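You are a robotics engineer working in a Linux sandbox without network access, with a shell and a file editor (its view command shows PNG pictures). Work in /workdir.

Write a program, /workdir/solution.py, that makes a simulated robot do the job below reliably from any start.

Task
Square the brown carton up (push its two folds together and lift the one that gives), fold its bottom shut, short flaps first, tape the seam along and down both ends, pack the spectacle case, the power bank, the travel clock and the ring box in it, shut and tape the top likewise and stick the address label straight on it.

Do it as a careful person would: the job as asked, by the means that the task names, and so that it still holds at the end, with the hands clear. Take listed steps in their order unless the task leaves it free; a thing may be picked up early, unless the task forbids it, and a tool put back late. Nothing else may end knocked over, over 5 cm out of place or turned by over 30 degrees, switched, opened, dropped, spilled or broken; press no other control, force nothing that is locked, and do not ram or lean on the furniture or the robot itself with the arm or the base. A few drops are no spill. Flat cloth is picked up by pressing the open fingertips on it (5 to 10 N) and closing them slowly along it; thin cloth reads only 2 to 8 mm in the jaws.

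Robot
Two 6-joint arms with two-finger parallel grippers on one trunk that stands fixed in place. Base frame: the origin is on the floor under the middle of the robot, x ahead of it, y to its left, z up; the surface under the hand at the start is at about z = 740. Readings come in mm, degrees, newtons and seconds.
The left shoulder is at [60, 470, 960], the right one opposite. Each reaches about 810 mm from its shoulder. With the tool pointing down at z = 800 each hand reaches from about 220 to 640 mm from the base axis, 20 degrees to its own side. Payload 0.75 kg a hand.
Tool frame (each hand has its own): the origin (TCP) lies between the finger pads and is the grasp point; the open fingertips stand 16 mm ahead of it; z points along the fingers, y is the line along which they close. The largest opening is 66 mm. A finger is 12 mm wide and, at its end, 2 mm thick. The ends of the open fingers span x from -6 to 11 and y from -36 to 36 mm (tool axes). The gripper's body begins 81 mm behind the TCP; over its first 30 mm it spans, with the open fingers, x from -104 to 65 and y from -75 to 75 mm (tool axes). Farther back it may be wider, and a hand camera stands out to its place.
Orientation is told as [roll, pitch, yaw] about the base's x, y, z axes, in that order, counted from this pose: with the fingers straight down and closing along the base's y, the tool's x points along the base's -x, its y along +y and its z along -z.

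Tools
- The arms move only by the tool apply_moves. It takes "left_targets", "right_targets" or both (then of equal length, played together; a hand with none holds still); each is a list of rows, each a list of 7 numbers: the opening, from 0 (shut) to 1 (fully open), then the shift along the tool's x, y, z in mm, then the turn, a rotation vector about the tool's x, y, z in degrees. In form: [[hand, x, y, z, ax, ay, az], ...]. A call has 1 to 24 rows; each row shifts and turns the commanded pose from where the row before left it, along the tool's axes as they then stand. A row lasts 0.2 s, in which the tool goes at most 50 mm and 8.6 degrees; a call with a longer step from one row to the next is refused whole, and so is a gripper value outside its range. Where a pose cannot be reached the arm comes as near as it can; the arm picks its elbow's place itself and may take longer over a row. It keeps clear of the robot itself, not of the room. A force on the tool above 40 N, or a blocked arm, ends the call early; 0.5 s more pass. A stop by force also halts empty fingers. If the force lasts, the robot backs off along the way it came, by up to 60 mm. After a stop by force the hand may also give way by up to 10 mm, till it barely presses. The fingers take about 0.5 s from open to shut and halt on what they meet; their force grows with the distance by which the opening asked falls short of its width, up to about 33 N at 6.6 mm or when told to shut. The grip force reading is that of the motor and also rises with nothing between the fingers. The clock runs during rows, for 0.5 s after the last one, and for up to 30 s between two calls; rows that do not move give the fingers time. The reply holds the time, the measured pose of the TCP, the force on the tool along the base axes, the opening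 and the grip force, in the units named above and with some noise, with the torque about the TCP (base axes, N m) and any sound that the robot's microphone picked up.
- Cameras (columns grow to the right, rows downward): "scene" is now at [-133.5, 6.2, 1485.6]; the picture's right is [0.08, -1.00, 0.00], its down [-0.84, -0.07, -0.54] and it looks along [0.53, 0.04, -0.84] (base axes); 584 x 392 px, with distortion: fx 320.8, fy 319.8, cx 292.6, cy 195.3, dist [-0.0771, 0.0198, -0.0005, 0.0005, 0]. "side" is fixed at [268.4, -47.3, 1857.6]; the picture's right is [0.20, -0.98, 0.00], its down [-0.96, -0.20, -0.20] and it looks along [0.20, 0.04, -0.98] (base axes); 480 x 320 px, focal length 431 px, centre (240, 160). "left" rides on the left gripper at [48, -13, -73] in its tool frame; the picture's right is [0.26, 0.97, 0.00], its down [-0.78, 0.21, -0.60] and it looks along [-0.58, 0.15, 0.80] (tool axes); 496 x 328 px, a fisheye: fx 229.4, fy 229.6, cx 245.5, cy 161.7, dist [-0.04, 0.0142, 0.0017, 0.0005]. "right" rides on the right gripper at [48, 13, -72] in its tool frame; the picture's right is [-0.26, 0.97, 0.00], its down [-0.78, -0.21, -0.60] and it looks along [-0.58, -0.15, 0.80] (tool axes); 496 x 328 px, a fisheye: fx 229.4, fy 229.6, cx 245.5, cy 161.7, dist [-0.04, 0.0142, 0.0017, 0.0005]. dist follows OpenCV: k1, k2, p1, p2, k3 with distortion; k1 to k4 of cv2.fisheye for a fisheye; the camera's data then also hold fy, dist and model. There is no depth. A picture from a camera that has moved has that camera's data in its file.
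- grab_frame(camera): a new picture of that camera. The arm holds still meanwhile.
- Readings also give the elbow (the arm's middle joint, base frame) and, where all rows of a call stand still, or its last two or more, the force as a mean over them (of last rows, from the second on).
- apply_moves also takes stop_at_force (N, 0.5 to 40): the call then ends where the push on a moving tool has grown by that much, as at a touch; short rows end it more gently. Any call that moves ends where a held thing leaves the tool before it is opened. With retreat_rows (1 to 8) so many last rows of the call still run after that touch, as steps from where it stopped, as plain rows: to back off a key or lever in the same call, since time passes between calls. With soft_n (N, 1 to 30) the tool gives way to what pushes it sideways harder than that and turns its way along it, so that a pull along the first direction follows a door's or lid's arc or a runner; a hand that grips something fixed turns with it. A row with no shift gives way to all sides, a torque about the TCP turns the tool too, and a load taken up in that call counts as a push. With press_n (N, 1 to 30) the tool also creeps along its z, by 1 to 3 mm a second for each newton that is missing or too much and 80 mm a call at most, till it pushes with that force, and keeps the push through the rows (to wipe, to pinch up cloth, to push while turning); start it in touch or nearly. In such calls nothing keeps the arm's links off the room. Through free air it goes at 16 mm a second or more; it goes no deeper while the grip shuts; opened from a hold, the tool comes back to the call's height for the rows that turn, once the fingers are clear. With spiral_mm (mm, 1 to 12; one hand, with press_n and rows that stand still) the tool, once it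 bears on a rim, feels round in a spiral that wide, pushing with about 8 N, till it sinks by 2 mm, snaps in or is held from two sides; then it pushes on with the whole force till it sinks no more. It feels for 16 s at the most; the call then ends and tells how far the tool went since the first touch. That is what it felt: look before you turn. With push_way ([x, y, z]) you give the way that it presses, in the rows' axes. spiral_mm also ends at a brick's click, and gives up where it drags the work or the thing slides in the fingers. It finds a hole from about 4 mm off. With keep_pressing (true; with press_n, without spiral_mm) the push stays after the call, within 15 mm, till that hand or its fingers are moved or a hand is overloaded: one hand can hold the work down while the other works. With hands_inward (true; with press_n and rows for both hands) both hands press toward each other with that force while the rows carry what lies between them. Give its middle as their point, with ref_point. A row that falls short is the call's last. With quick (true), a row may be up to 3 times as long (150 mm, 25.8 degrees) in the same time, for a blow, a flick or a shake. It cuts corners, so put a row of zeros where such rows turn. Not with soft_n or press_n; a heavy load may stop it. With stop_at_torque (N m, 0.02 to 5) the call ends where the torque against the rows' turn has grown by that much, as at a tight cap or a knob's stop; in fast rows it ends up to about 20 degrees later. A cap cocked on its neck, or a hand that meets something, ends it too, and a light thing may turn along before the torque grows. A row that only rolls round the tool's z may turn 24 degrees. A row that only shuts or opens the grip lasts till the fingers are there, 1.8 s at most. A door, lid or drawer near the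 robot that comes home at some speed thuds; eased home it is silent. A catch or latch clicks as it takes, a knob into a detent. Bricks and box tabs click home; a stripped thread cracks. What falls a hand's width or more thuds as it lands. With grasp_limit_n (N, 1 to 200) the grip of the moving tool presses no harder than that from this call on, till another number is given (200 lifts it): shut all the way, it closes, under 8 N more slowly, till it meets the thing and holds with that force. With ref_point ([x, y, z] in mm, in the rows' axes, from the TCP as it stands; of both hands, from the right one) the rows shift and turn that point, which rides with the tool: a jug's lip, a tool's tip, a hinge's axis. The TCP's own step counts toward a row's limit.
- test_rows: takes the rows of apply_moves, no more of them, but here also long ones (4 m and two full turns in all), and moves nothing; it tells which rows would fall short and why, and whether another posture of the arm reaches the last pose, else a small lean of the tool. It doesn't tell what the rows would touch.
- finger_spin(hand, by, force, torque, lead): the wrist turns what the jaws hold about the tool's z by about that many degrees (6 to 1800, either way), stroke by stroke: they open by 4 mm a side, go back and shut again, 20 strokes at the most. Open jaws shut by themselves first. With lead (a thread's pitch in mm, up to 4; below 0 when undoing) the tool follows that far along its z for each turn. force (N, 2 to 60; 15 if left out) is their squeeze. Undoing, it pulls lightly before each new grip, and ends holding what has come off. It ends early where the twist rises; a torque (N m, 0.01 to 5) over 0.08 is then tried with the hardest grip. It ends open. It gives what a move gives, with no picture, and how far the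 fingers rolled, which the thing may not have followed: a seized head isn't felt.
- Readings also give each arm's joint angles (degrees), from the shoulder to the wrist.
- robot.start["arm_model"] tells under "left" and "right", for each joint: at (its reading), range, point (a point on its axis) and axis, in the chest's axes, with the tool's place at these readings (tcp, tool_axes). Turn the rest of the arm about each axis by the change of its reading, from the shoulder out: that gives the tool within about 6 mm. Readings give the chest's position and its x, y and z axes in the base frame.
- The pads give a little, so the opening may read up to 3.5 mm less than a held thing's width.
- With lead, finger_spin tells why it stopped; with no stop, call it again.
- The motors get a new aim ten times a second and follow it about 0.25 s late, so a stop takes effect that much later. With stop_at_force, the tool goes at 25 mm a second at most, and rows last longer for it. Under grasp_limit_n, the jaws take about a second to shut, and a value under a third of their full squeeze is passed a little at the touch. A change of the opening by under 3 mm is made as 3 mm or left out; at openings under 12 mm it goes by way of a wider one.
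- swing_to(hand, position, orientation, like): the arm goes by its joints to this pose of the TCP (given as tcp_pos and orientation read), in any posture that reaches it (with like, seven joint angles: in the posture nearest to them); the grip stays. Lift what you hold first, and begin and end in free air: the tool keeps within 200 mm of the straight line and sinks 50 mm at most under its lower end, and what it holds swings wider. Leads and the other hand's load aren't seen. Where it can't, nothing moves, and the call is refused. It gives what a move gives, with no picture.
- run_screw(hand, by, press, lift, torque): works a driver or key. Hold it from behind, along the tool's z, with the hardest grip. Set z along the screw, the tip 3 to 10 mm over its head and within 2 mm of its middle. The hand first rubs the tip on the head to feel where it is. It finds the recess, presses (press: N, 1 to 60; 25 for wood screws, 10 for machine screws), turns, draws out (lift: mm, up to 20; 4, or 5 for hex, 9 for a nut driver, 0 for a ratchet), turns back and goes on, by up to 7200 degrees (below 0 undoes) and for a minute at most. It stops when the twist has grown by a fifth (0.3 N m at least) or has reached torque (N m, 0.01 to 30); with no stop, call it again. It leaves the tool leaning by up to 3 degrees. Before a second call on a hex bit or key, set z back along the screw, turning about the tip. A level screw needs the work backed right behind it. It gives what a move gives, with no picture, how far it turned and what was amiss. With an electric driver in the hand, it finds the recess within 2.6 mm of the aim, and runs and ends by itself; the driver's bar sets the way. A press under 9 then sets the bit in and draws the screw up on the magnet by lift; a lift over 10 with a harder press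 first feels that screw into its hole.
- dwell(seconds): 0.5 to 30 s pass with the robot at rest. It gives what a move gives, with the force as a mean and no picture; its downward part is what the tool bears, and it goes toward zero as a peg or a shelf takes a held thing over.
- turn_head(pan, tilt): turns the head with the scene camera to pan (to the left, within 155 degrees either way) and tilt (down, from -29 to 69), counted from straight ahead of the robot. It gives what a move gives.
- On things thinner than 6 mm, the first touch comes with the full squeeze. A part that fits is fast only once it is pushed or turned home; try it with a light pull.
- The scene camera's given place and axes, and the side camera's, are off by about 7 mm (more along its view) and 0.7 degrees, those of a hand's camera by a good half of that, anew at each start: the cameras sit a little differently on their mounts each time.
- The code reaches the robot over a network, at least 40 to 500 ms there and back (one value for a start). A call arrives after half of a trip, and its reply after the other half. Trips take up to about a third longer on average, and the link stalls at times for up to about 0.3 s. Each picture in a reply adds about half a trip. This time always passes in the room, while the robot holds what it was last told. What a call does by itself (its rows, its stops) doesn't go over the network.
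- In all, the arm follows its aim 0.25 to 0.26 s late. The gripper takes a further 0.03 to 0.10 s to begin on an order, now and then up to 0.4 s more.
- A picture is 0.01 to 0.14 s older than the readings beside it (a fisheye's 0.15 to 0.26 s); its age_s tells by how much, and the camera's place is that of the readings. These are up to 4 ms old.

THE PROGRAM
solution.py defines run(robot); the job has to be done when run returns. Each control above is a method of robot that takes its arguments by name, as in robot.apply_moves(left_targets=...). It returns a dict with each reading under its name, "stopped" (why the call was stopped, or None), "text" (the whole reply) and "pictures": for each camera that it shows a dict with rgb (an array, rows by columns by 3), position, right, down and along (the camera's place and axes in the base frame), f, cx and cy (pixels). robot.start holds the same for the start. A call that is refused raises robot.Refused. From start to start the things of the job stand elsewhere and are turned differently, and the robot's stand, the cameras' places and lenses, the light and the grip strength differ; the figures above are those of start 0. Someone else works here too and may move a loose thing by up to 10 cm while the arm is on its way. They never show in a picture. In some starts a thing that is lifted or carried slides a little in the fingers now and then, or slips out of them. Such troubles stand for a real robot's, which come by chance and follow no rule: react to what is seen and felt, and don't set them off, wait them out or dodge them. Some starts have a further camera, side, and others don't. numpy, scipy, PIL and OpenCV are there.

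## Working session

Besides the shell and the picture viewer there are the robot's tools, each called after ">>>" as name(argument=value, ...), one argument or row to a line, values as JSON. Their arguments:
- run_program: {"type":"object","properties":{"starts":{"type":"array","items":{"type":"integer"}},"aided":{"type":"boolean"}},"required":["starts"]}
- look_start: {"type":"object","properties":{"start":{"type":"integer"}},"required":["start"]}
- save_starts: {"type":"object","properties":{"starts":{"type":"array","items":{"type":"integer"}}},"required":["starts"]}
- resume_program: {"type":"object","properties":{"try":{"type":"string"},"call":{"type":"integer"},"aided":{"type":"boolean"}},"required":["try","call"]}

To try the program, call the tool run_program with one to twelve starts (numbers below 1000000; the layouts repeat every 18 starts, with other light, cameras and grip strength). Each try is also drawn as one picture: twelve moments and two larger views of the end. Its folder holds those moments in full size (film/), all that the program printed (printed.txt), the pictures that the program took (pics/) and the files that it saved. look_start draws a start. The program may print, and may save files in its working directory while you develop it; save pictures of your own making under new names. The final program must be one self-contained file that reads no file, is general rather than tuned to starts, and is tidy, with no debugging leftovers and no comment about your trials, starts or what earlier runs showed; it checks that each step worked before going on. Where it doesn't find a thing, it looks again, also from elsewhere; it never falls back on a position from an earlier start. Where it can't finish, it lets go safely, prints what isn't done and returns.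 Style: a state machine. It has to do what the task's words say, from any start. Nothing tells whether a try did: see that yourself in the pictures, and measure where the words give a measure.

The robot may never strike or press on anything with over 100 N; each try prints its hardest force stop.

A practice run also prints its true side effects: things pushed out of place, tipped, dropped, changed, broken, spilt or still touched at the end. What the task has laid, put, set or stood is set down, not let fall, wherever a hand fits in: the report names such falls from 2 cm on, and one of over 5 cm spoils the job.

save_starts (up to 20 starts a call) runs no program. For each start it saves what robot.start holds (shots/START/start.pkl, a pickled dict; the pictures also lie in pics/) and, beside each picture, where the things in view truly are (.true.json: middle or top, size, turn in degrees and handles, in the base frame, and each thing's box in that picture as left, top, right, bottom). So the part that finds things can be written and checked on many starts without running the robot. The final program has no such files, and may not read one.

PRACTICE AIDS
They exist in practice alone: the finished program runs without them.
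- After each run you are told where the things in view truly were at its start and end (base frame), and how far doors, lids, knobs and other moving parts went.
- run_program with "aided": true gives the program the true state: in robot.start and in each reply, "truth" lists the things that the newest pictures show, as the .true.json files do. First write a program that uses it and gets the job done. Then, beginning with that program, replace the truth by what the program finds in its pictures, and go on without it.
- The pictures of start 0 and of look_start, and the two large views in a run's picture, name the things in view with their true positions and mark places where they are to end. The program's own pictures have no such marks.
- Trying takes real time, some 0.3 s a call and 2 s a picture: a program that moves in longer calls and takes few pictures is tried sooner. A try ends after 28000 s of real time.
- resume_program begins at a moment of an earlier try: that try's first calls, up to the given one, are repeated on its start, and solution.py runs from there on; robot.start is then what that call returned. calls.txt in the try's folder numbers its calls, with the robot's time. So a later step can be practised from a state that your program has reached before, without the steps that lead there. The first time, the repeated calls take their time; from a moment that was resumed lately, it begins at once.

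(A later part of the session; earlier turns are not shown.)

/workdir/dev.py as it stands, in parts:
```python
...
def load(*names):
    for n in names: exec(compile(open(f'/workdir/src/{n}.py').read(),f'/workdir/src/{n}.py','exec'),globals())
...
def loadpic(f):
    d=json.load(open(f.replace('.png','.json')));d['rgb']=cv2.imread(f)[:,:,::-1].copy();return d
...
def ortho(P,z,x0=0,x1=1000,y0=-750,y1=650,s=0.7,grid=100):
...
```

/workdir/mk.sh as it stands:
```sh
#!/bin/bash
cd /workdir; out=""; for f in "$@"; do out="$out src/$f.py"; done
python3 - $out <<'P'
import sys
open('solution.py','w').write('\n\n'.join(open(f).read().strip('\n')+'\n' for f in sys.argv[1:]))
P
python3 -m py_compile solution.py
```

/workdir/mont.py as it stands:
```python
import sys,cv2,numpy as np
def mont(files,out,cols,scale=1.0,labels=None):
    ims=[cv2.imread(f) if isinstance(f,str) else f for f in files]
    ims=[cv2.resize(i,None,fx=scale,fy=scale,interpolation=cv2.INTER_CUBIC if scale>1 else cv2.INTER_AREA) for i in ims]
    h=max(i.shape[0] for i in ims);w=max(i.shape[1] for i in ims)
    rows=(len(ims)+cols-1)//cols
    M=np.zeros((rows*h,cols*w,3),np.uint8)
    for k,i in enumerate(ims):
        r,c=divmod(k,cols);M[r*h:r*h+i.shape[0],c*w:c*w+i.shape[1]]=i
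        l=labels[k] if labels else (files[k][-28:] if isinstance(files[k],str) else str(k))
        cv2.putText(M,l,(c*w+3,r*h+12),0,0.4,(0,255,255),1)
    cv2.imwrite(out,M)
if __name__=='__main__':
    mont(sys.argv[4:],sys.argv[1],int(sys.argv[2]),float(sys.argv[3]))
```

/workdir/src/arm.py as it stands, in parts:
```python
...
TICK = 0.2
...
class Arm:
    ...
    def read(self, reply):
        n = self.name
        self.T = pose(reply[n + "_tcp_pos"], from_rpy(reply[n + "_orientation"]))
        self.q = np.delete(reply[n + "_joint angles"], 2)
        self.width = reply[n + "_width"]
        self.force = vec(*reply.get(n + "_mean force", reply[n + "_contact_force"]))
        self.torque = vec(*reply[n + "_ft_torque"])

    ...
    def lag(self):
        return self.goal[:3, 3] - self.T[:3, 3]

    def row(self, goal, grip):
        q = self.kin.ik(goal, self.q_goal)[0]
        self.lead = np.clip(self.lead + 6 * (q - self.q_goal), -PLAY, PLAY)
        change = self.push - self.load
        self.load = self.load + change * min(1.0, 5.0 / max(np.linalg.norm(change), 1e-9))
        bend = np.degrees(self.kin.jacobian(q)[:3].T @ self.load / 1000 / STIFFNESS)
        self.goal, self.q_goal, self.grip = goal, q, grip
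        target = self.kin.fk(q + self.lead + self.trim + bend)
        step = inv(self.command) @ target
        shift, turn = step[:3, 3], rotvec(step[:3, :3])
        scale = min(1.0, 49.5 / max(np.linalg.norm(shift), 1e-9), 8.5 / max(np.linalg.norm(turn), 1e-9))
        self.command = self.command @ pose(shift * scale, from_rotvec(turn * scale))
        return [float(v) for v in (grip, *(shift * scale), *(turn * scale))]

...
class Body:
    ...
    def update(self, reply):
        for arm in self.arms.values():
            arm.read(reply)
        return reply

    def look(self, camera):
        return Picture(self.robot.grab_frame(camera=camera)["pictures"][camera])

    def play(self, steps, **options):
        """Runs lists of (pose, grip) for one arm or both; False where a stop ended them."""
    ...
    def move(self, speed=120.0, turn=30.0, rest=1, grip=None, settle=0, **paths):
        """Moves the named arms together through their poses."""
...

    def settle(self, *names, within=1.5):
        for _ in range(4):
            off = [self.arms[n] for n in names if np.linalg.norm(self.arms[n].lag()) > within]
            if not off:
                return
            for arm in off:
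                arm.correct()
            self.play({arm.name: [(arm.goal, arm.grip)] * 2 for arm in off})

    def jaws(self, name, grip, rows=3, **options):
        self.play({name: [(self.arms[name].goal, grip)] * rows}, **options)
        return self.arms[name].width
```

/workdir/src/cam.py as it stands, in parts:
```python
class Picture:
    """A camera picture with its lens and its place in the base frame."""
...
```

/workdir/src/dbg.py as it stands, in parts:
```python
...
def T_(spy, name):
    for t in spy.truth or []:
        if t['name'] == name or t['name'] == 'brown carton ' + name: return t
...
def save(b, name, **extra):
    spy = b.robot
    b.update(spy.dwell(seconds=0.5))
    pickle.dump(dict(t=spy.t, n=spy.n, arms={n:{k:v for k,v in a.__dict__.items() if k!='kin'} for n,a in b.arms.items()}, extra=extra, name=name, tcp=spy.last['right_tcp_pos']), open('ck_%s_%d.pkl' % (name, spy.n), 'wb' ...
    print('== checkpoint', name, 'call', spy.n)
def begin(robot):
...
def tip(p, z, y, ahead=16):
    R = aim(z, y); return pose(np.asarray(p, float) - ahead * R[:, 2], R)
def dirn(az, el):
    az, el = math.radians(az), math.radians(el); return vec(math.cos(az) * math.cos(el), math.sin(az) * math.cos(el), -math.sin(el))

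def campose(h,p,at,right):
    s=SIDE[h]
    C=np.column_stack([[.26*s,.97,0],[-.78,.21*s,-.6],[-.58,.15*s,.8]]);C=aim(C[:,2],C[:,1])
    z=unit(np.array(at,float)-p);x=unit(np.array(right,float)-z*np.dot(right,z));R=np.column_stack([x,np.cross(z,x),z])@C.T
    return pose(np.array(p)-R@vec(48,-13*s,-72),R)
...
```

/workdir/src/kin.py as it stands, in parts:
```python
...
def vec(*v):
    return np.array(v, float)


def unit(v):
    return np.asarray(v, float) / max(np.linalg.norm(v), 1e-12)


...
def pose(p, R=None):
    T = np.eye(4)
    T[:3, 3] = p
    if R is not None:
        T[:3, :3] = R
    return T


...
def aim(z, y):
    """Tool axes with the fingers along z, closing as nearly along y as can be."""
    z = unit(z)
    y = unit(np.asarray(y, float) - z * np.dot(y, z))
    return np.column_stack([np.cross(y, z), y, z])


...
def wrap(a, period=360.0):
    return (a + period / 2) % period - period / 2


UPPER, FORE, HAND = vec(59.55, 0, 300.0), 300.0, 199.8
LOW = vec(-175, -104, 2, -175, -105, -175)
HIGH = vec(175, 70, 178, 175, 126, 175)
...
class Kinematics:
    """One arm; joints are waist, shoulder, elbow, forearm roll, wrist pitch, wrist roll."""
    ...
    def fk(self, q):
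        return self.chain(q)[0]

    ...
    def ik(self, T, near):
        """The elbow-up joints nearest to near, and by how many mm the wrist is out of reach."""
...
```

View /workdir/v/m.png

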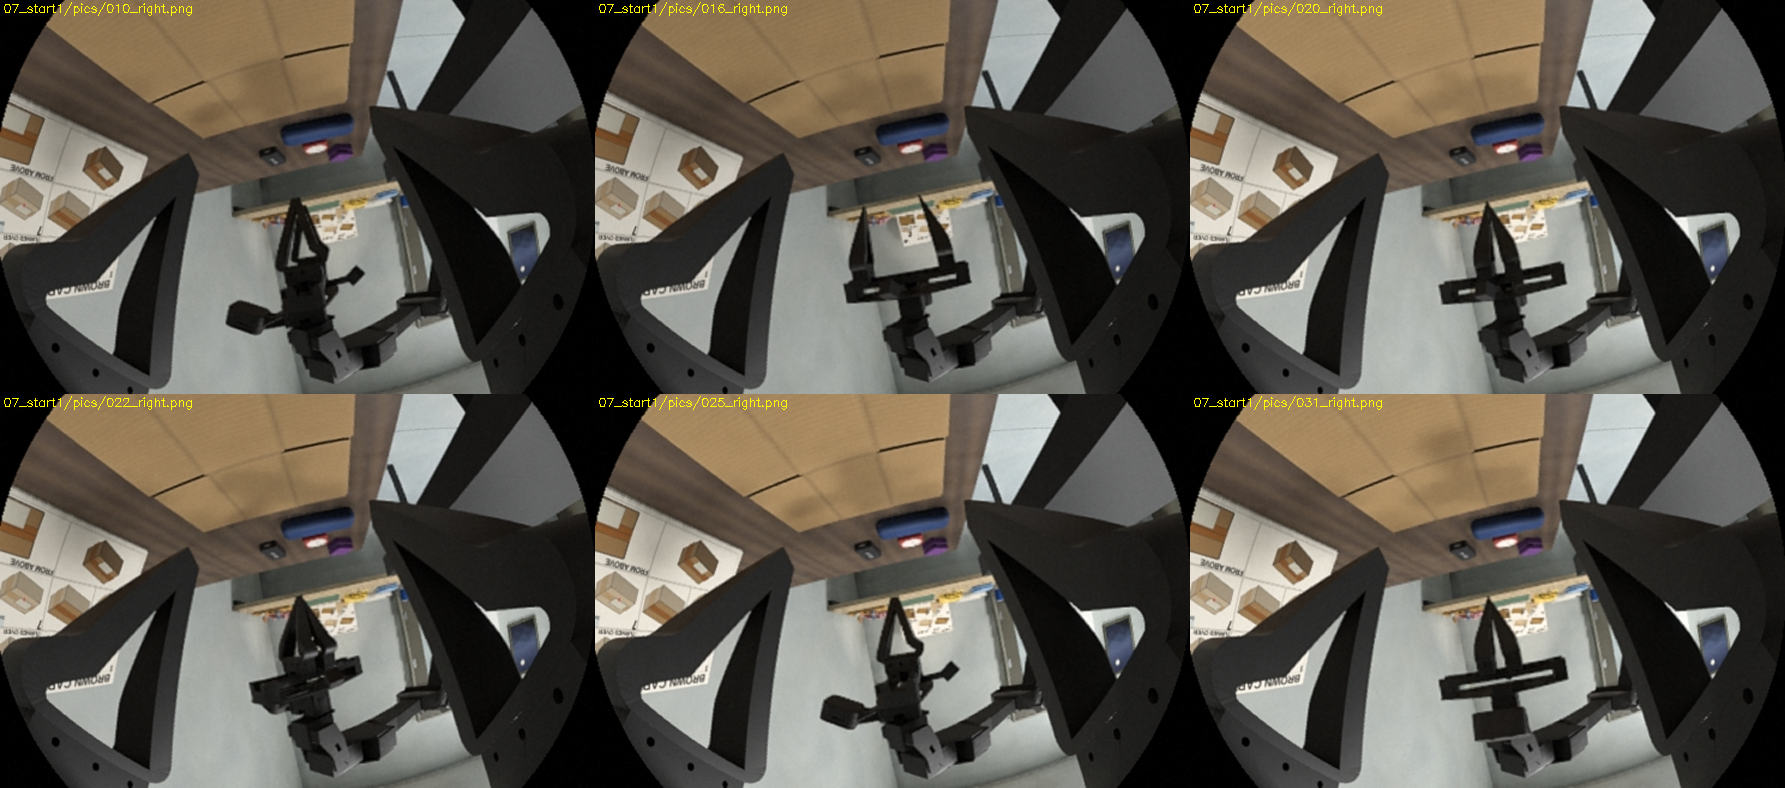

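```bash
cd /workdir; cat > src/e8.py <<'E'
def run(robot):
    b,ck,ex=begin(robot);L,R=b.left,b.right
    b.robot.turn_head(pan=-20,tilt=50)
    def gun(s):
        g=T_(b.robot,'red tape gun');print(s,g and (g['centre'],g['yaw'],g['tilt'],g['handles'],g['foot_top_z']),R.T[:3,3],R.lag(),R.force,R.torque,R.width)
    for p,a in (((400,-400,1000),(400,-400,740)),((500,-330,920),(500,-330,740)),((540,-310,880),(540,-310,740))):
        T=campose('right',vec(*p),a,(0,-1,0));q,s=R.kin.ik(T,R.q);print(q,s)
        b.move(right=T,rest=3);b.look('right')
    d=vec(.7071,.7071,0);n=vec(-.7071,.7071,0)
    g=vec(357,-474,769)+15*d
    H=lambda p:pose(p,aim(-Z,n))
    b.move(right=[H(vec(420,-400,950)),H(g+100*Z)],settle=2);b.look('right');b.look('scene')
    b.move(right=H(g),speed=50,settle=2);b.look('right');gun('at')
    b.jaws('right',0,5);gun('shut');save(b,'gun')
    b.move(right=H(g+30*Z),speed=30,rest=3);gun('30')
    b.move(right=H(g+150*Z),speed=50,rest=3);gun('150');b.look('right');b.look('scene')
    b.robot.dwell(seconds=10);gun('10s')
E
./mk.sh kin cam arm dbg e8
```

```text
(no output)
```

>>> run_program(
  starts=[10],
  aided=true,
)

```text
start 10: the program ran to its end; ended at 44 s after 29 calls; force stops 0; side effects: none; picture: runs/024_start10/film.png
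truly, at the start (base frame, mm): brown carton middle [445.0, 45.0, 742.0], turned -90.0 degrees; spectacle case middle [487.0, 369.0, 757.0], turned -67.0 degrees; brown carton inside top [400.0, 45.0, 828.0], turned -90.0 degrees; power bank middle [599.0, 281.0, 751.0], turned -61.0 degrees; travel clock middle [296.0, 381.0, 753.0], turned -83.0 degrees; ring box middle [384.0, 406.0, 757.0], turned -53.0 degrees; address label middle [605.0, -410.0, 815.0], turned -90.0 degrees; brown carton front bottom flap middle [351.0, 45.0, 742.0], turned to 0.0 degrees (shut 90.0, open 0.0); brown carton back bottom flap middle [351.0, -125.0, 752.0], turned to 0.0 degrees (shut 90.0, open 0.0); brown carton left bottom flap middle [355.0, 80.0, 749.0], turned to 0.0 degrees (shut 90.0, open 0.0); brown carton left wall middle [445.0, 80.0, 749.0], turned to 2.0 degrees (shut 90.0, open 0.0); brown carton back wall middle [445.0, -125.0, 752.0], turned to 178.0 degrees (shut 90.0, open 0.0); brown carton front top flap middle [539.0, 45.0, 742.0], turned to 0.0 degrees (shut 90.0, open 0.0); brown carton left top flap middle [535.0, 80.0, 749.0], turned to 0.0 degrees (shut 90.0, open 0.0); brown carton back top flap middle [539.0, -125.0, 752.0], turned to 0.0 degrees (shut 90.0, open 0.0); red tape gun middle [411.0, -396.0, 769.0], turned 45.0 degrees
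truly, at the end (base frame, mm): brown carton middle [445.0, 45.0, 742.0], turned -90.0 degrees; spectacle case middle [487.0, 369.0, 757.0], turned -67.0 degrees; brown carton inside top [400.0, 45.0, 828.0], turned -90.0 degrees; power bank middle [599.0, 281.0, 751.0], turned -61.0 degrees; travel clock middle [296.0, 381.0, 753.0], turned -83.0 degrees; ring box middle [384.0, 406.0, 757.0], turned -53.0 degrees; address label middle [605.0, -410.0, 815.0], turned -90.0 degrees; red tape gun middle [411.0, -396.0, 769.0], turned 45.0 degrees; label feeder middle [631.0, -410.0, 777.0], turned -90.0 degrees; brown carton back wall middle [445.0, -125.0, 752.0], turned to 178.0 degrees (shut 90.0, open 0.0); brown carton right top flap middle [535.0, -160.0, 745.0], turned to -0.0 degrees (shut 90.0, open 0.0); brown carton back bottom flap middle [351.0, -125.0, 752.0], turned to 0.0 degrees (shut 90.0, open 0.0); brown carton back top flap middle [539.0, -125.0, 752.0], turned to 0.0 degrees (shut 90.0, open 0.0); brown carton left wall middle [445.0, 80.0, 749.0], turned to 2.0 degrees (shut 90.0, open 0.0); brown carton left bottom flap middle [355.0, 80.0, 749.0], turned to 0.0 degrees (shut 90.0, open 0.0); brown carton left top flap middle [535.0, 80.0, 749.0], turned to 0.0 degrees (shut 90.0, open 0.0)
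truly, parts that move: brown carton front bottom flap turns from 90 (shut) to 0 (open) degrees: 0 at the start, 0 to 0 on the way, 0 at the end; brown carton back bottom flap turns from 90 (shut) to 0 (open) degrees: 0 at the start, 0 to 0 on the way, 0 at the end; brown carton left bottom flap turns from 90 (shut) to 0 (open) degrees: 0 at the start, 0 to 0 on the way, 0 at the end; brown carton left wall turns from 90 (shut) to 0 (open) degrees: 2 at the start, 2 to 2 on the way, 2 at the end; brown carton back wall turns from 90 (shut) to 0 (open) degrees: 178 at the start, 178 to 178 on the way, 178 at the end; brown carton front top flap turns from 90 (shut) to 0 (open) degrees: 0 at the start, 0 to 0 on the way, 0 at the end; brown carton left top flap turns from 90 (shut) to 0 (open) degrees: 0 at the start, 0 to 0 on the way, 0 at the end; brown carton back top flap turns from 90 (shut) to 0 (open) degrees: 0 at the start, 0 to 0 on the way, 0 at the end
[ 17.3 -10.3 140.5 -35.6  17.3 213.5] 0.0
[ 23.3  20.  119.7 -67.7  14.6 251.2] 0.0
[ 23.7  31.5 109.3 -71.4  14.5 255.3] 0.0
at ([411.0, -396.0, 769.0], 45.0, 0, [[357.0, -474.0, 769.0]], [740.0, 798.0]) [ 508.3 -288.8  847.7] [-140.7 -174.6  -78.7] [-3.8 -1.5  1.1] [-0.2 -0.1 -0.1] 66.0
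shut ([411.0, -396.0, 769.0], 45.0, 0, [[357.0, -474.0, 769.0]], [740.0, 798.0]) [ 508.5 -287.1  848.7] [-140.9 -176.3  -79.7] [-2.5 -2.   0.4] [0.1 0.2 0.3] 0.0
== checkpoint gun call 24
30 ([411.0, -396.0, 769.0], 45.0, 0, [[357.0, -474.0, 769.0]], [740.0, 798.0]) [ 489.7 -296.2  866.2] [-122.1 -167.2  -67.2] [10.2  4.8 -6.4] [-0.1 -0.1 -0.1] 0.0
150 ([411.0, -396.0, 769.0], 45.0, 0, [[357.0, -474.0, 769.0]], [740.0, 798.0]) [ 428.4 -333.3  964.8] [ -60.8 -130.1  -45.8] [10.4  5.5 -2.2] [ 0.1 -0.3  0.1] 0.0
10s ([411.0, -396.0, 769.0], 45.0, 0, [[357.0, -474.0, 769.0]], [740.0, 798.0]) [ 428.4 -333.3  964.8] [ -60.8 -130.1  -45.8] [10.4  5.5 -2.2] [ 0.1 -0.3  0.1] 0.0
```

```bash
cd /workdir; python3 - <<'E'
s=open('src/kin.py').read()
s+='''
    def solve(self, T):
        """The joints with the wrist bent forward, and the least room they have in degrees or mm."""
        q, short = self.ik(T, vec(0, 0, 90, 0, 90, 0))
        if q[4] < 0:
            q[3:] = q[3] + 180, -q[4], q[5] + 180
        q = wrap(q)
        reach = np.linalg.norm(UPPER) + FORE - np.linalg.norm(T[:3, 3] - HAND * T[:3, 2] - self.shoulder)
        return q, min(reach, q[4], *(q - LOW), *(HIGH - q))
'''
open('src/kin.py','w').write(s)
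s=open('src/arm.py').read()
s=s.replace('''    def settle(self''','''    def travel(self, rate=45.0, grip=None, settle=0, **goals):
        """Moves the named arms joint by joint, so that no wrist runs into a limit."""
        ends = {n: self.arms[n].kin.solve(T)[0] for n, T in goals.items()}
        sweep = max(np.abs((q - self.arms[n].q_goal) * vec(2, 2, 1.6, 1, 1, 1)).max() for n, q in ends.items())
        shares = np.linspace(0, 1, int(math.ceil(sweep / rate / TICK * 1.3)) + 2)[1:]
        steps = {}
        for n, q in ends.items():
            arm = self.arms[n]
            poses = [arm.kin.fk(arm.q_goal + s * (q - arm.q_goal)) for s in shares]
            steps[n] = [(T, arm.grip if grip is None else grip) for T in poses + poses[-1:] * 2]
        done = self.play(steps)
        if done and settle:
            self.settle(*goals, within=settle)
        return done

    def settle(self''')
s=s.replace("""        q = self.kin.ik(goal, self.q_goal)[0]
        self.lead""","""        q, short = self.kin.ik(goal, self.q_goal)
        if short > 1 or (q < LOW).any() or (q > HIGH).any(): print('LIMIT', self.name, q, round(short))
        self.lead""")
open('src/arm.py','w').write(s)
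s=open('src/e8.py').read()
s=s.replace("a,(0,-1,0));q,s=R.kin.ik(T,R.q);print(q,s)","a,(0,1,0));print(R.kin.solve(T))").replace("b.move(right=T,rest=3)","b.travel(right=T)")
s=s.replace("b.move(right=[H(vec(420,-400,950)),H(g+100*Z)],settle=2)","b.travel(right=H(vec(420,-400,950)));b.move(right=H(g+100*Z),settle=2)")
open('src/e8.py','w').write(s)
E
cat > chk.py <<'E'
import dev;from dev import *
dev.load('arm','dbg');globals().update({k:v for k,v in vars(dev).items() if not k.startswith('_')})
KL,KR=Kinematics('left'),Kinematics('right')
E
python3 -c "
from chk import *
for r in ((0,1,0),(1,0,0),(-1,0,0)):
  for p,a in (((400,-400,1000),(400,-400,740)),((500,-330,920),(500,-330,740)),((540,-310,880),(540,-310,740))): print(r,KR.solve(campose('right',vec(*p),a,r)))
"; ./mk.sh kin cam arm dbg e8
```

```text
(0, 1, 0) (array([  8.8,  27.2,  87.9,   5.1, 101.4,  -6.8]), np.float64(24.57879849799167))
(0, 1, 0) (array([ 14.2,  57.3,  48.1,   8.7, 110.4,  -0.4]), np.float64(12.720570435502452))
(0, 1, 0) (array([ 15. ,  79.1,  11.9,  10.6, 124.4,   3.3]), np.float64(-11.783050406017537))
(1, 0, 0) (array([ -7.8,   8. , 118. ,  40.4,  66.4,  46.4]), np.float64(59.641181128369965))
(1, 0, 0) (array([ 3.1, 31.9, 97.5, 44.9, 58. , 50.9]), np.float64(38.05052981604817))
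(1, 0, 0) (array([ 5.2, 42.9, 85.7, 45.1, 57.5, 53.1]), np.float64(27.146097175521817))
(-1, 0, 0) (array([ 28.8,  15. , 107.7, -32.5,  78.9, -63.5]), np.float64(47.12829313732357))
(-1, 0, 0) (array([ 30.3,  42.8,  76.6, -31.7,  82.4, -64.2]), np.float64(27.199814785522335))
(-1, 0, 0) (array([ 30. ,  55.8,  59.2, -31.5,  86. , -66.8]), np.float64(14.167532538678813))
```

```bash
cd /workdir; sed -i 's/a,(0,1,0));print(R.kin.solve(T))/a,(-1,0,0))/' src/e8.py; ./mk.sh kin cam arm dbg e8
```

```text
(no output)
```

>>> run_program(
  starts=[10],
  aided=true,
)

```text
start 10: the program ran to its end; ended at 47 s after 24 calls; force stops 0; side effects: parcel gun is still touched; picture: runs/025_start10/film.png
truly, at the start (base frame, mm): brown carton middle [445.0, 45.0, 742.0], turned -90.0 degrees; spectacle case middle [487.0, 369.0, 757.0], turned -67.0 degrees; brown carton inside top [400.0, 45.0, 828.0], turned -90.0 degrees; power bank middle [599.0, 281.0, 751.0], turned -61.0 degrees; travel clock middle [296.0, 381.0, 753.0], turned -83.0 degrees; ring box middle [384.0, 406.0, 757.0], turned -53.0 degrees; address label middle [605.0, -410.0, 815.0], turned -90.0 degrees; brown carton front bottom flap middle [351.0, 45.0, 742.0], turned to 0.0 degrees (shut 90.0, open 0.0); brown carton back bottom flap middle [351.0, -125.0, 752.0], turned to 0.0 degrees (shut 90.0, open 0.0); brown carton left bottom flap middle [355.0, 80.0, 749.0], turned to 0.0 degrees (shut 90.0, open 0.0); brown carton left wall middle [445.0, 80.0, 749.0], turned to 2.0 degrees (shut 90.0, open 0.0); brown carton back wall middle [445.0, -125.0, 752.0], turned to 178.0 degrees (shut 90.0, open 0.0); brown carton front top flap middle [539.0, 45.0, 742.0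], turned to 0.0 degrees (shut 90.0, open 0.0); brown carton left top flap middle [535.0, 80.0, 749.0], turned to 0.0 degrees (shut 90.0, open 0.0); brown carton back top flap middle [539.0, -125.0, 752.0], turned to 0.0 degrees (shut 90.0, open 0.0); red tape gun middle [411.0, -396.0, 769.0], turned 45.0 degrees
truly, at the end (base frame, mm): brown carton middle [445.0, 45.0, 742.0], turned -90.0 degrees; spectacle case middle [487.0, 369.0, 757.0], turned -67.0 degrees; brown carton inside top [400.0, 45.0, 828.0], turned -90.0 degrees; power bank middle [599.0, 281.0, 751.0], turned -61.0 degrees; travel clock middle [296.0, 381.0, 753.0], turned -83.0 degrees; ring box middle [384.0, 406.0, 757.0], turned -53.0 degrees; address label middle [605.0, -410.0, 815.0], turned -90.0 degrees; red tape gun middle [411.0, -407.0, 856.0], turned 42.0 degrees; label feeder middle [631.0, -410.0, 777.0], turned -90.0 degrees; brown carton right bottom flap middle [355.0, -160.0, 745.0], turned to -0.0 degrees (shut 90.0, open 0.0); brown carton back bottom flap middle [351.0, -125.0, 752.0], turned to 0.0 degrees (shut 90.0, open 0.0); brown carton back wall middle [445.0, -125.0, 752.0], turned to 178.0 degrees (shut 90.0, open 0.0); brown carton left wall middle [445.0, 80.0, 749.0], turned to 2.0 degrees (shut 90.0, open 0.0); brown carton left bottom flap middle [355.0, 80.0, 749.0], turned to 0.0 degrees (shut 90.0, open 0.0); brown carton back top flap middle [539.0, -125.0, 752.0], turned to 0.0 degrees (shut 90.0, open 0.0); brown carton left top flap middle [535.0, 80.0, 749.0], turned to 0.0 degrees (shut 90.0, open 0.0)
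truly, parts that move: brown carton front bottom flap turns from 90 (shut) to 0 (open) degrees: 0 at the start, 0 to 0 on the way, 0 at the end; brown carton back bottom flap turns from 90 (shut) to 0 (open) degrees: 0 at the start, 0 to 0 on the way, 0 at the end; brown carton left bottom flap turns from 90 (shut) to 0 (open) degrees: 0 at the start, 0 to 0 on the way, 0 at the end; brown carton left wall turns from 90 (shut) to 0 (open) degrees: 2 at the start, 2 to 2 on the way, 2 at the end; brown carton back wall turns from 90 (shut) to 0 (open) degrees: 178 at the start, 178 to 178 on the way, 178 at the end; brown carton front top flap turns from 90 (shut) to 0 (open) degrees: 0 at the start, 0 to 0 on the way, 0 at the end; brown carton left top flap turns from 90 (shut) to 0 (open) degrees: 0 at the start, 0 to 0 on the way, 0 at the end; brown carton back top flap turns from 90 (shut) to 0 (open) degrees: 0 at the start, 0 to 0 on the way, 0 at the end
at ([417.0, -390.0, 769.0], 47.0, 0, [[366.0, -470.0, 769.0]], [740.0, 798.0]) [ 366.3 -463.   768.5] [ 1.3 -0.4  0.5] [ 7.1  0.7 -8.1] [ 0.  -0.4 -0.1] 66.0
shut ([416.0, -388.0, 769.0], 46.0, 0, [[363.0, -467.0, 769.0]], [740.0, 798.0]) [ 365.8 -464.   768.5] [1.8 0.6 0.5] [ 4.8  1.1 -4.2] [-0.1 -0.4 -0.1] 21.9
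== checkpoint gun call 19
30 ([418.0, -391.0, 786.0], 43.0, 7, [[363.0, -467.0, 797.0]], [739.0, 834.0]) [ 364.8 -465.3  796.9] [2.8 1.9 2.1] [ -1.8   1.4 -13.2] [-0.3 -0.2  0. ] 21.7
150 ([409.0, -406.0, 855.0], 42.0, 39, [[367.0, -468.0, 914.0]], [735.0, 975.0]) [ 364.6 -470.6  917. ] [3.  7.2 2. ] [  0.6   0.2 -12.2] [-0.3 -0.2 -0. ] 21.7
10s ([411.0, -407.0, 856.0], 42.0, 41, [[369.0, -467.0, 917.0]], [733.0, 979.0]) [ 364.6 -470.6  917. ] [3.  7.2 2. ] [  0.6   0.2 -12.2] [-0.3 -0.2 -0. ] 21.7
```

```bash
cd /workdir; cat > g1.py <<'E'
from dev import *
fs=sorted(glob.glob('runs/025_start10/pics/*right.png'))[1:]
print(fs)
ims=[]
for f in fs[:3]:
    P=Picture(loadpic(f));ims.append(ortho(P,785,280,600,-560,-260,2.2,50))
mont(ims,'v/a.png',3,1.0)
mont(fs[1:6]+[sorted(glob.glob('runs/025_start10/pics/*scene.png'))[-1]],'v/m.png',3,1.2)
E
python3 g1.py
```

```text
['runs/025_start10/pics/004_right.png', 'runs/025_start10/pics/006_right.png', 'runs/025_start10/pics/009_right.png', 'runs/025_start10/pics/015_right.png', 'runs/025_start10/pics/021_right.png', 'runs/025_start10/pics/027_right.png']
```

View /workdir/v/a.png

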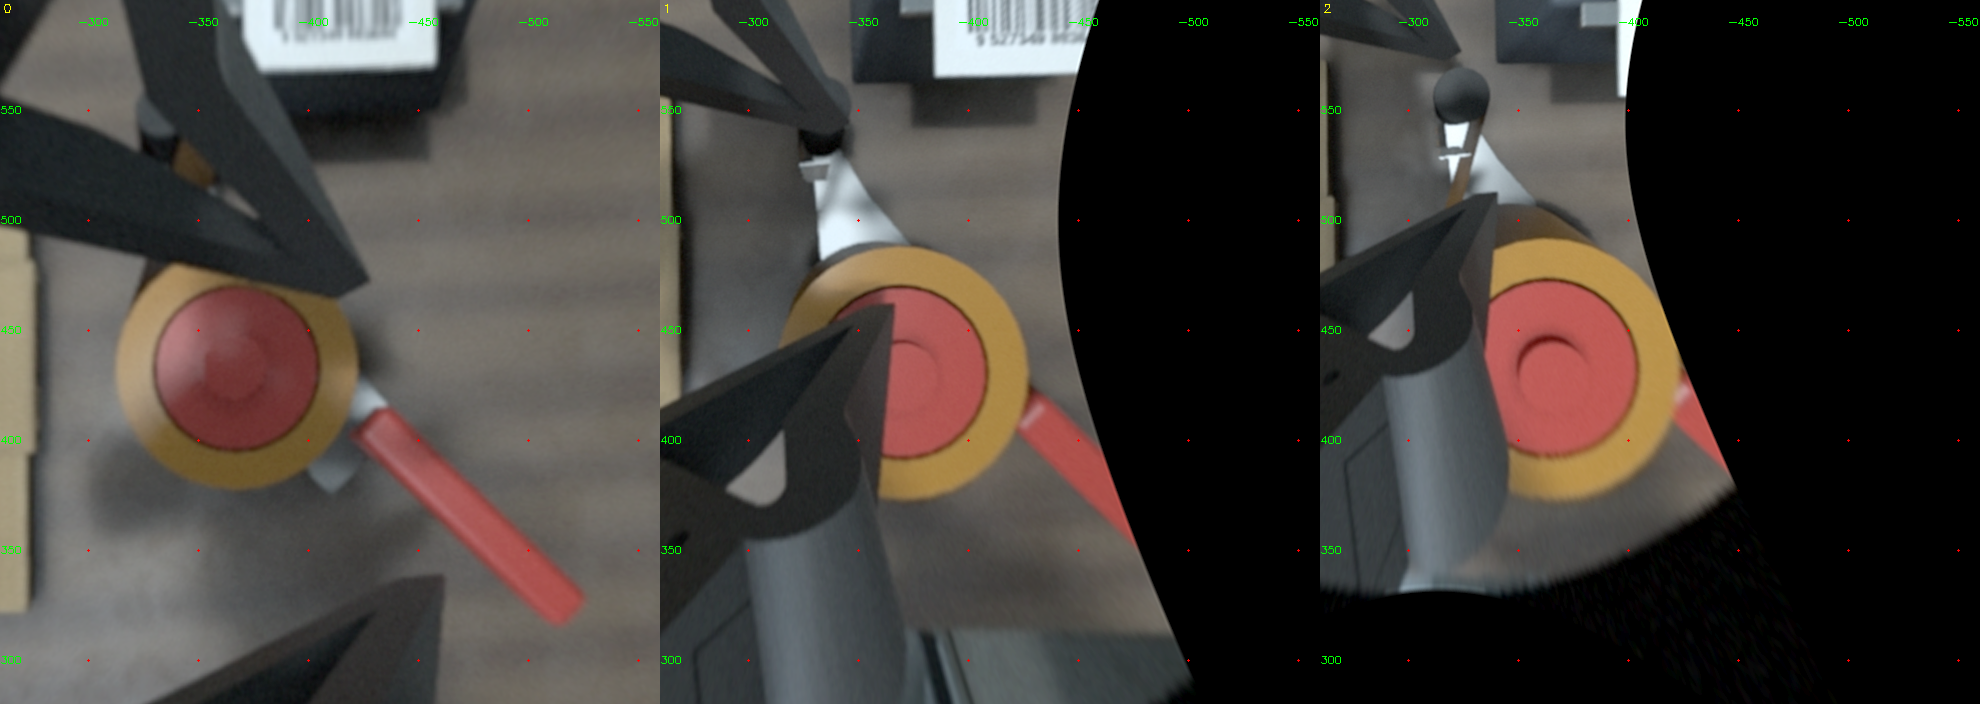

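View /workdir/v/m.png

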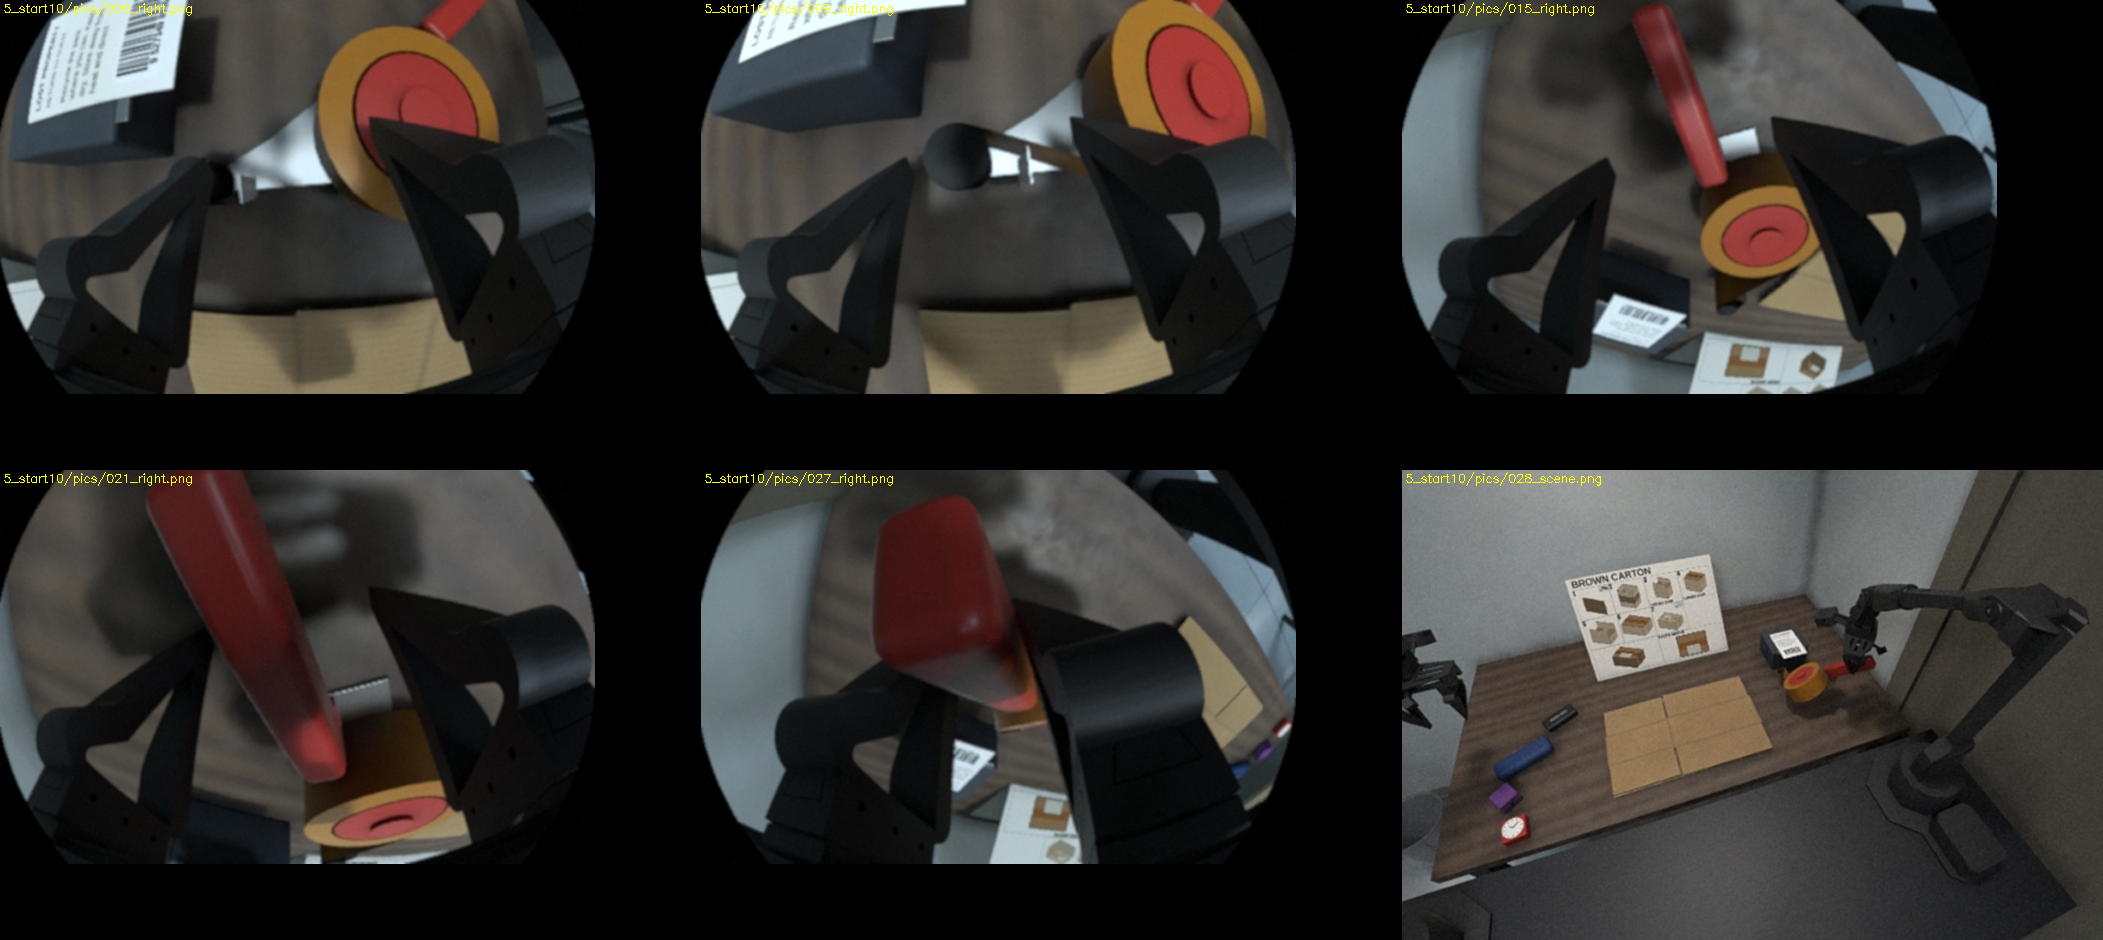

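```bash
cd /workdir
cat > k1.py <<'E'
from chk import *
def G(p,a,h): a=unit(a);h=unit(h);return pose(p,np.column_stack([a,np.cross(h,a),h]))
for gam in (45,):
  g=math.radians(gam)
  for sy in (1,-1):
    grip=pose((45,0,0),aim((math.sin(g),0,-math.cos(g)),(0,sy,0)))
    print('gam',gam,'sy',sy,'x in gun',grip[:3,0])
    for p,yaw in (((357,-474,769),45),((330,-520,769),66),((450,-450,769),44)):
        print(' pick',KR.solve(G(p,(math.cos(math.radians(yaw)),math.sin(math.radians(yaw)),0),Z)@grip))
    for az in (0,-45,-90):
      m=vec(-math.cos(math.radians(az)),-math.sin(math.radians(az)),0);h=np.cross(m,Z)*-1
      c=vec(440,-80,0)
      for s,z,lean in ((-132,885,0),(-120,942,0),(0,942,10),(120,942,45),(132,885,60)):
        l=math.radians(lean);a=-Z*math.cos(l)-m*math.sin(l)
        T=G((0,0,0),a,h);assert T[:3,1]@m<0
        T[:3,3]=c+s*m+z*Z-T[:3,:3]@vec(242,-31,0)
        print('  az',az,m,s,lean,KR.solve(T@grip))
E
python3 k1.py
```

```text
gam 45 sy 1 x in gun [-0.7  0.  -0.7]
 pick (array([ -17.5,   25.6,  143.5,  106.6,   40.9, -165.2]), np.float64(9.849207828561362))
 pick (array([ -30.9,   27.2,  137.6,   69.1,   48.7, -159.6]), np.float64(15.351304526773788))
 pick (array([  -8.3,   31.1,  125.7,  102. ,   34.9, -147. ]), np.float64(28.001062168085582))
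  az 0 [-1. -0.  0.] -132 0 (array([ 24.6,  54.7,  11.9,  40. ,  90.6, 123.5]), np.float64(-46.854197523063135))
  az 0 [-1. -0.  0.] -120 0 (array([ 25.1,  49.8,  11.9,  39.9,  94.1, 126.9]), np.float64(-62.27991414752853))
  az 0 [-1. -0.  0.] 0 10 (array([ 35.3,  14.8,  66.4,  33.5,  66.7, 116.6]), np.float64(55.17222224898768))
  az 0 [-1. -0.  0.] 120 45 (array([  80.3,  -19. ,  120.6,  -48.2,   30. , -177.3]), np.float64(-2.2670405519918972))
  az 0 [-1. -0.  0.] 132 60 (array([  96.8,   -8.6,  136.6,  -99. ,   44.4, -124.2]), np.float64(41.42101882847538))
  az -45 [-0.7  0.7  0. ] -132 0 (array([ 23.9,  14.5,  77.9,  20.6,  46.5, 150.2]), np.float64(24.779268869661166))
  az -45 [-0.7  0.7  0. ] -120 0 (array([ 25.4,  14.2,  67.3,  16.6,  56.3, 156.4]), np.float64(18.560326747580234))
  az -45 [-0.7  0.7  0. ] 0 10 (array([  50. ,    9.2,   74.3,  -13.4,   52.4, -175.2]), np.float64(-0.24086406330752652))
  az -45 [-0.7  0.7  0. ] 120 45 (array([  85.5,   38.6,   42.6,  -57.9,   82.3, -159.6]), np.float64(15.415673030121269))
  az -45 [-0.7  0.7  0. ] 132 60 (array([  90.9,   54.9,   35.6,  -69.3,   86.8, -158.4]), np.float64(13.654683510864515))
  az -90 [-0.  1.  0.] -132 0 (array([  43.6,   -5.2,  103. ,  -37.7,   52.8, -121.1]), np.float64(52.84460932263619))
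  az -90 [-0.  1.  0.] -120 0 (array([  45. ,   -4. ,   90.8,  -34.3,   62.7, -127.3]), np.float64(47.67678940058242))
  az -90 [-0.  1.  0.] 0 10 (array([  60.3,   28. ,   45.8,  -42.5,   87.7, -129.3]), np.float64(27.3857812455592))
  az -90 [-0.  1.  0.] 120 45 (array([  71.8,   60.8,   11.9,  -64.1,  113.1, -152. ]), np.float64(-197.28471614565774))
  az -90 [-0.  1.  0.] 132 60 (array([  73.4,   70.2,   11.9,  -70.8,  115.4, -156.8]), np.float64(-237.21246908341254))
gam 45 sy -1 x in gun [0.7 0.  0.7]
 pick (array([-17.5,  25.6, 143.5, 106.6,  40.9,  14.8]), np.float64(34.48604509253664))
 pick (array([-30.9,  27.2, 137.6,  69.1,  48.7,  20.4]), np.float64(40.42858966231654))
 pick (array([ -8.3,  31.1, 125.7, 102. ,  34.9,  33. ]), np.float64(34.896674116746226))
  az 0 [-1. -0.  0.] -132 0 (array([ 24.6,  54.7,  11.9,  40. ,  90.6, -56.5]), np.float64(-46.854197523063135))
  az 0 [-1. -0.  0.] -120 0 (array([ 25.1,  49.8,  11.9,  39.9,  94.1, -53.1]), np.float64(-62.27991414752853))
  az 0 [-1. -0.  0.] 0 10 (array([ 35.3,  14.8,  66.4,  33.5,  66.7, -63.4]), np.float64(55.17222224898768))
  az 0 [-1. -0.  0.] 120 45 (array([ 80.3, -19. , 120.6, -48.2,  30. ,   2.7]), np.float64(30.045503660966148))
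  az 0 [-1. -0.  0.] 132 60 (array([ 96.8,  -8.6, 136.6, -99. ,  44.4,  55.8]), np.float64(41.42101882847538))
  az -45 [-0.7  0.7  0. ] -132 0 (array([ 23.9,  14.5,  77.9,  20.6,  46.5, -29.8]), np.float64(46.52191326150245))
  az -45 [-0.7  0.7  0. ] -120 0 (array([ 25.4,  14.2,  67.3,  16.6,  56.3, -23.6]), np.float64(55.79080258922758))
  az -45 [-0.7  0.7  0. ] 0 10 (array([ 50. ,   9.2,  74.3, -13.4,  52.4,   4.8]), np.float64(52.3626443992228))
  az -45 [-0.7  0.7  0. ] 120 45 (array([ 85.5,  38.6,  42.6, -57.9,  82.3,  20.4]), np.float64(22.544577859482274))
  az -45 [-0.7  0.7  0. ] 132 60 (array([ 90.9,  54.9,  35.6, -69.3,  86.8,  21.6]), np.float64(13.654683510864515))
  az -90 [-0.  1.  0.] -132 0 (array([ 43.6,  -5.2, 103. , -37.7,  52.8,  58.9]), np.float64(52.84460932263619))
  az -90 [-0.  1.  0.] -120 0 (array([ 45. ,  -4. ,  90.8, -34.3,  62.7,  52.7]), np.float64(62.66129474885193))
  az -90 [-0.  1.  0.] 0 10 (array([ 60.3,  28. ,  45.8, -42.5,  87.7,  50.7]), np.float64(27.3857812455592))
  az -90 [-0.  1.  0.] 120 45 (array([ 71.8,  60.8,  11.9, -64.1, 113.1,  28. ]), np.float64(-197.28471614565774))
  az -90 [-0.  1.  0.] 132 60 (array([ 73.4,  70.2,  11.9, -70.8, 115.4,  23.2]), np.float64(-237.21246908341254))
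```

```bash
cd /workdir; cat >> src/dbg.py <<'E'

def gunpose(p,a,h): a=unit(a);h=unit(h);return pose(p,np.column_stack([a,np.cross(h,a),h]))
def gun_at(p,m,lean):
    l=math.radians(lean);T=gunpose((0,0,0),-Z*math.cos(l)-m*math.sin(l),-np.cross(m,Z))
    T[:3,3]=p-T[:3,:3]@vec(242,-31,0);return T
def gun(b,s=''):
    g=T_(b.robot,'red tape gun');R=b.right
    print('#%d'%b.robot.n,s,g and (g['centre'],g['yaw'],g['tilt'],g['handles']),'lag',R.lag().round(),'F',R.force.round(),'w',R.width,[t for t in b.robot.truth if 'tape' in t['name'] and 'gun' not in t['name']] or '')
E
cat > src/e8.py <<'E'
def run(robot):
    b,ck,ex=begin(robot);L,R=b.left,b.right
    g=math.radians(45);grip=pose((45,0,0),aim((math.sin(g),0,-math.cos(g)),(0,-1,0)))
    G=gunpose((357,-474,769),(1,1,0),Z);up=lambda T,d:pose(T[:3,3]+d*Z,T[:3,:3])
    m=-X
    if not ck:
        b.robot.turn_head(pan=-10,tilt=50)
        b.travel(right=up(G@grip,200),left=tip((430,60,850),dirn(-90,50),X));b.jaws('left',0);b.move(right=up(G@grip,50),settle=2);b.look('right');b.look('scene')
        b.move(right=G@grip,speed=50,settle=2);b.look('right');gun(b,'at')
        b.jaws('right',0,5);gun(b,'shut')
        R.push=vec(0,0,4)
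        b.move(right=up(G@grip,40),speed=30,rest=3);gun(b,'40')
        b.move(right=up(G@grip,200),speed=50,rest=3);gun(b,'200');b.look('right');b.look('scene')
        b.robot.dwell(seconds=5);gun(b,'5s')
        b.travel(right=gun_at(vec(520,-130,860),m,0)@grip,rate=30);gun(b,'stood');b.look('scene');b.look('left');b.look('right')
        print(gun_at(vec(520,-130,860),m,0)[:3,3])
        b.move(left=tip((430,0,750),dirn(-90,50),X),speed=50)
        save(b,'stood')
    for z in (790,775,765,755):
        b.move(right=gun_at(vec(520,-130,z),m,0)@grip,speed=30,rest=3);gun(b,z)
    b.look('left');b.look('scene')
    for x in (500,470,440,410,380):
        b.move(right=gun_at(vec(x,-130,755),m,0)@grip,speed=30,rest=3);gun(b,x);b.look('left')
    b.look('scene')
    b.move(right=gun_at(vec(380,-130,830),m,0)@grip,speed=30,rest=3);gun(b,'up');b.look('left');b.look('scene')
E
./mk.sh kin cam arm dbg e8
```

```text
(no output)
```

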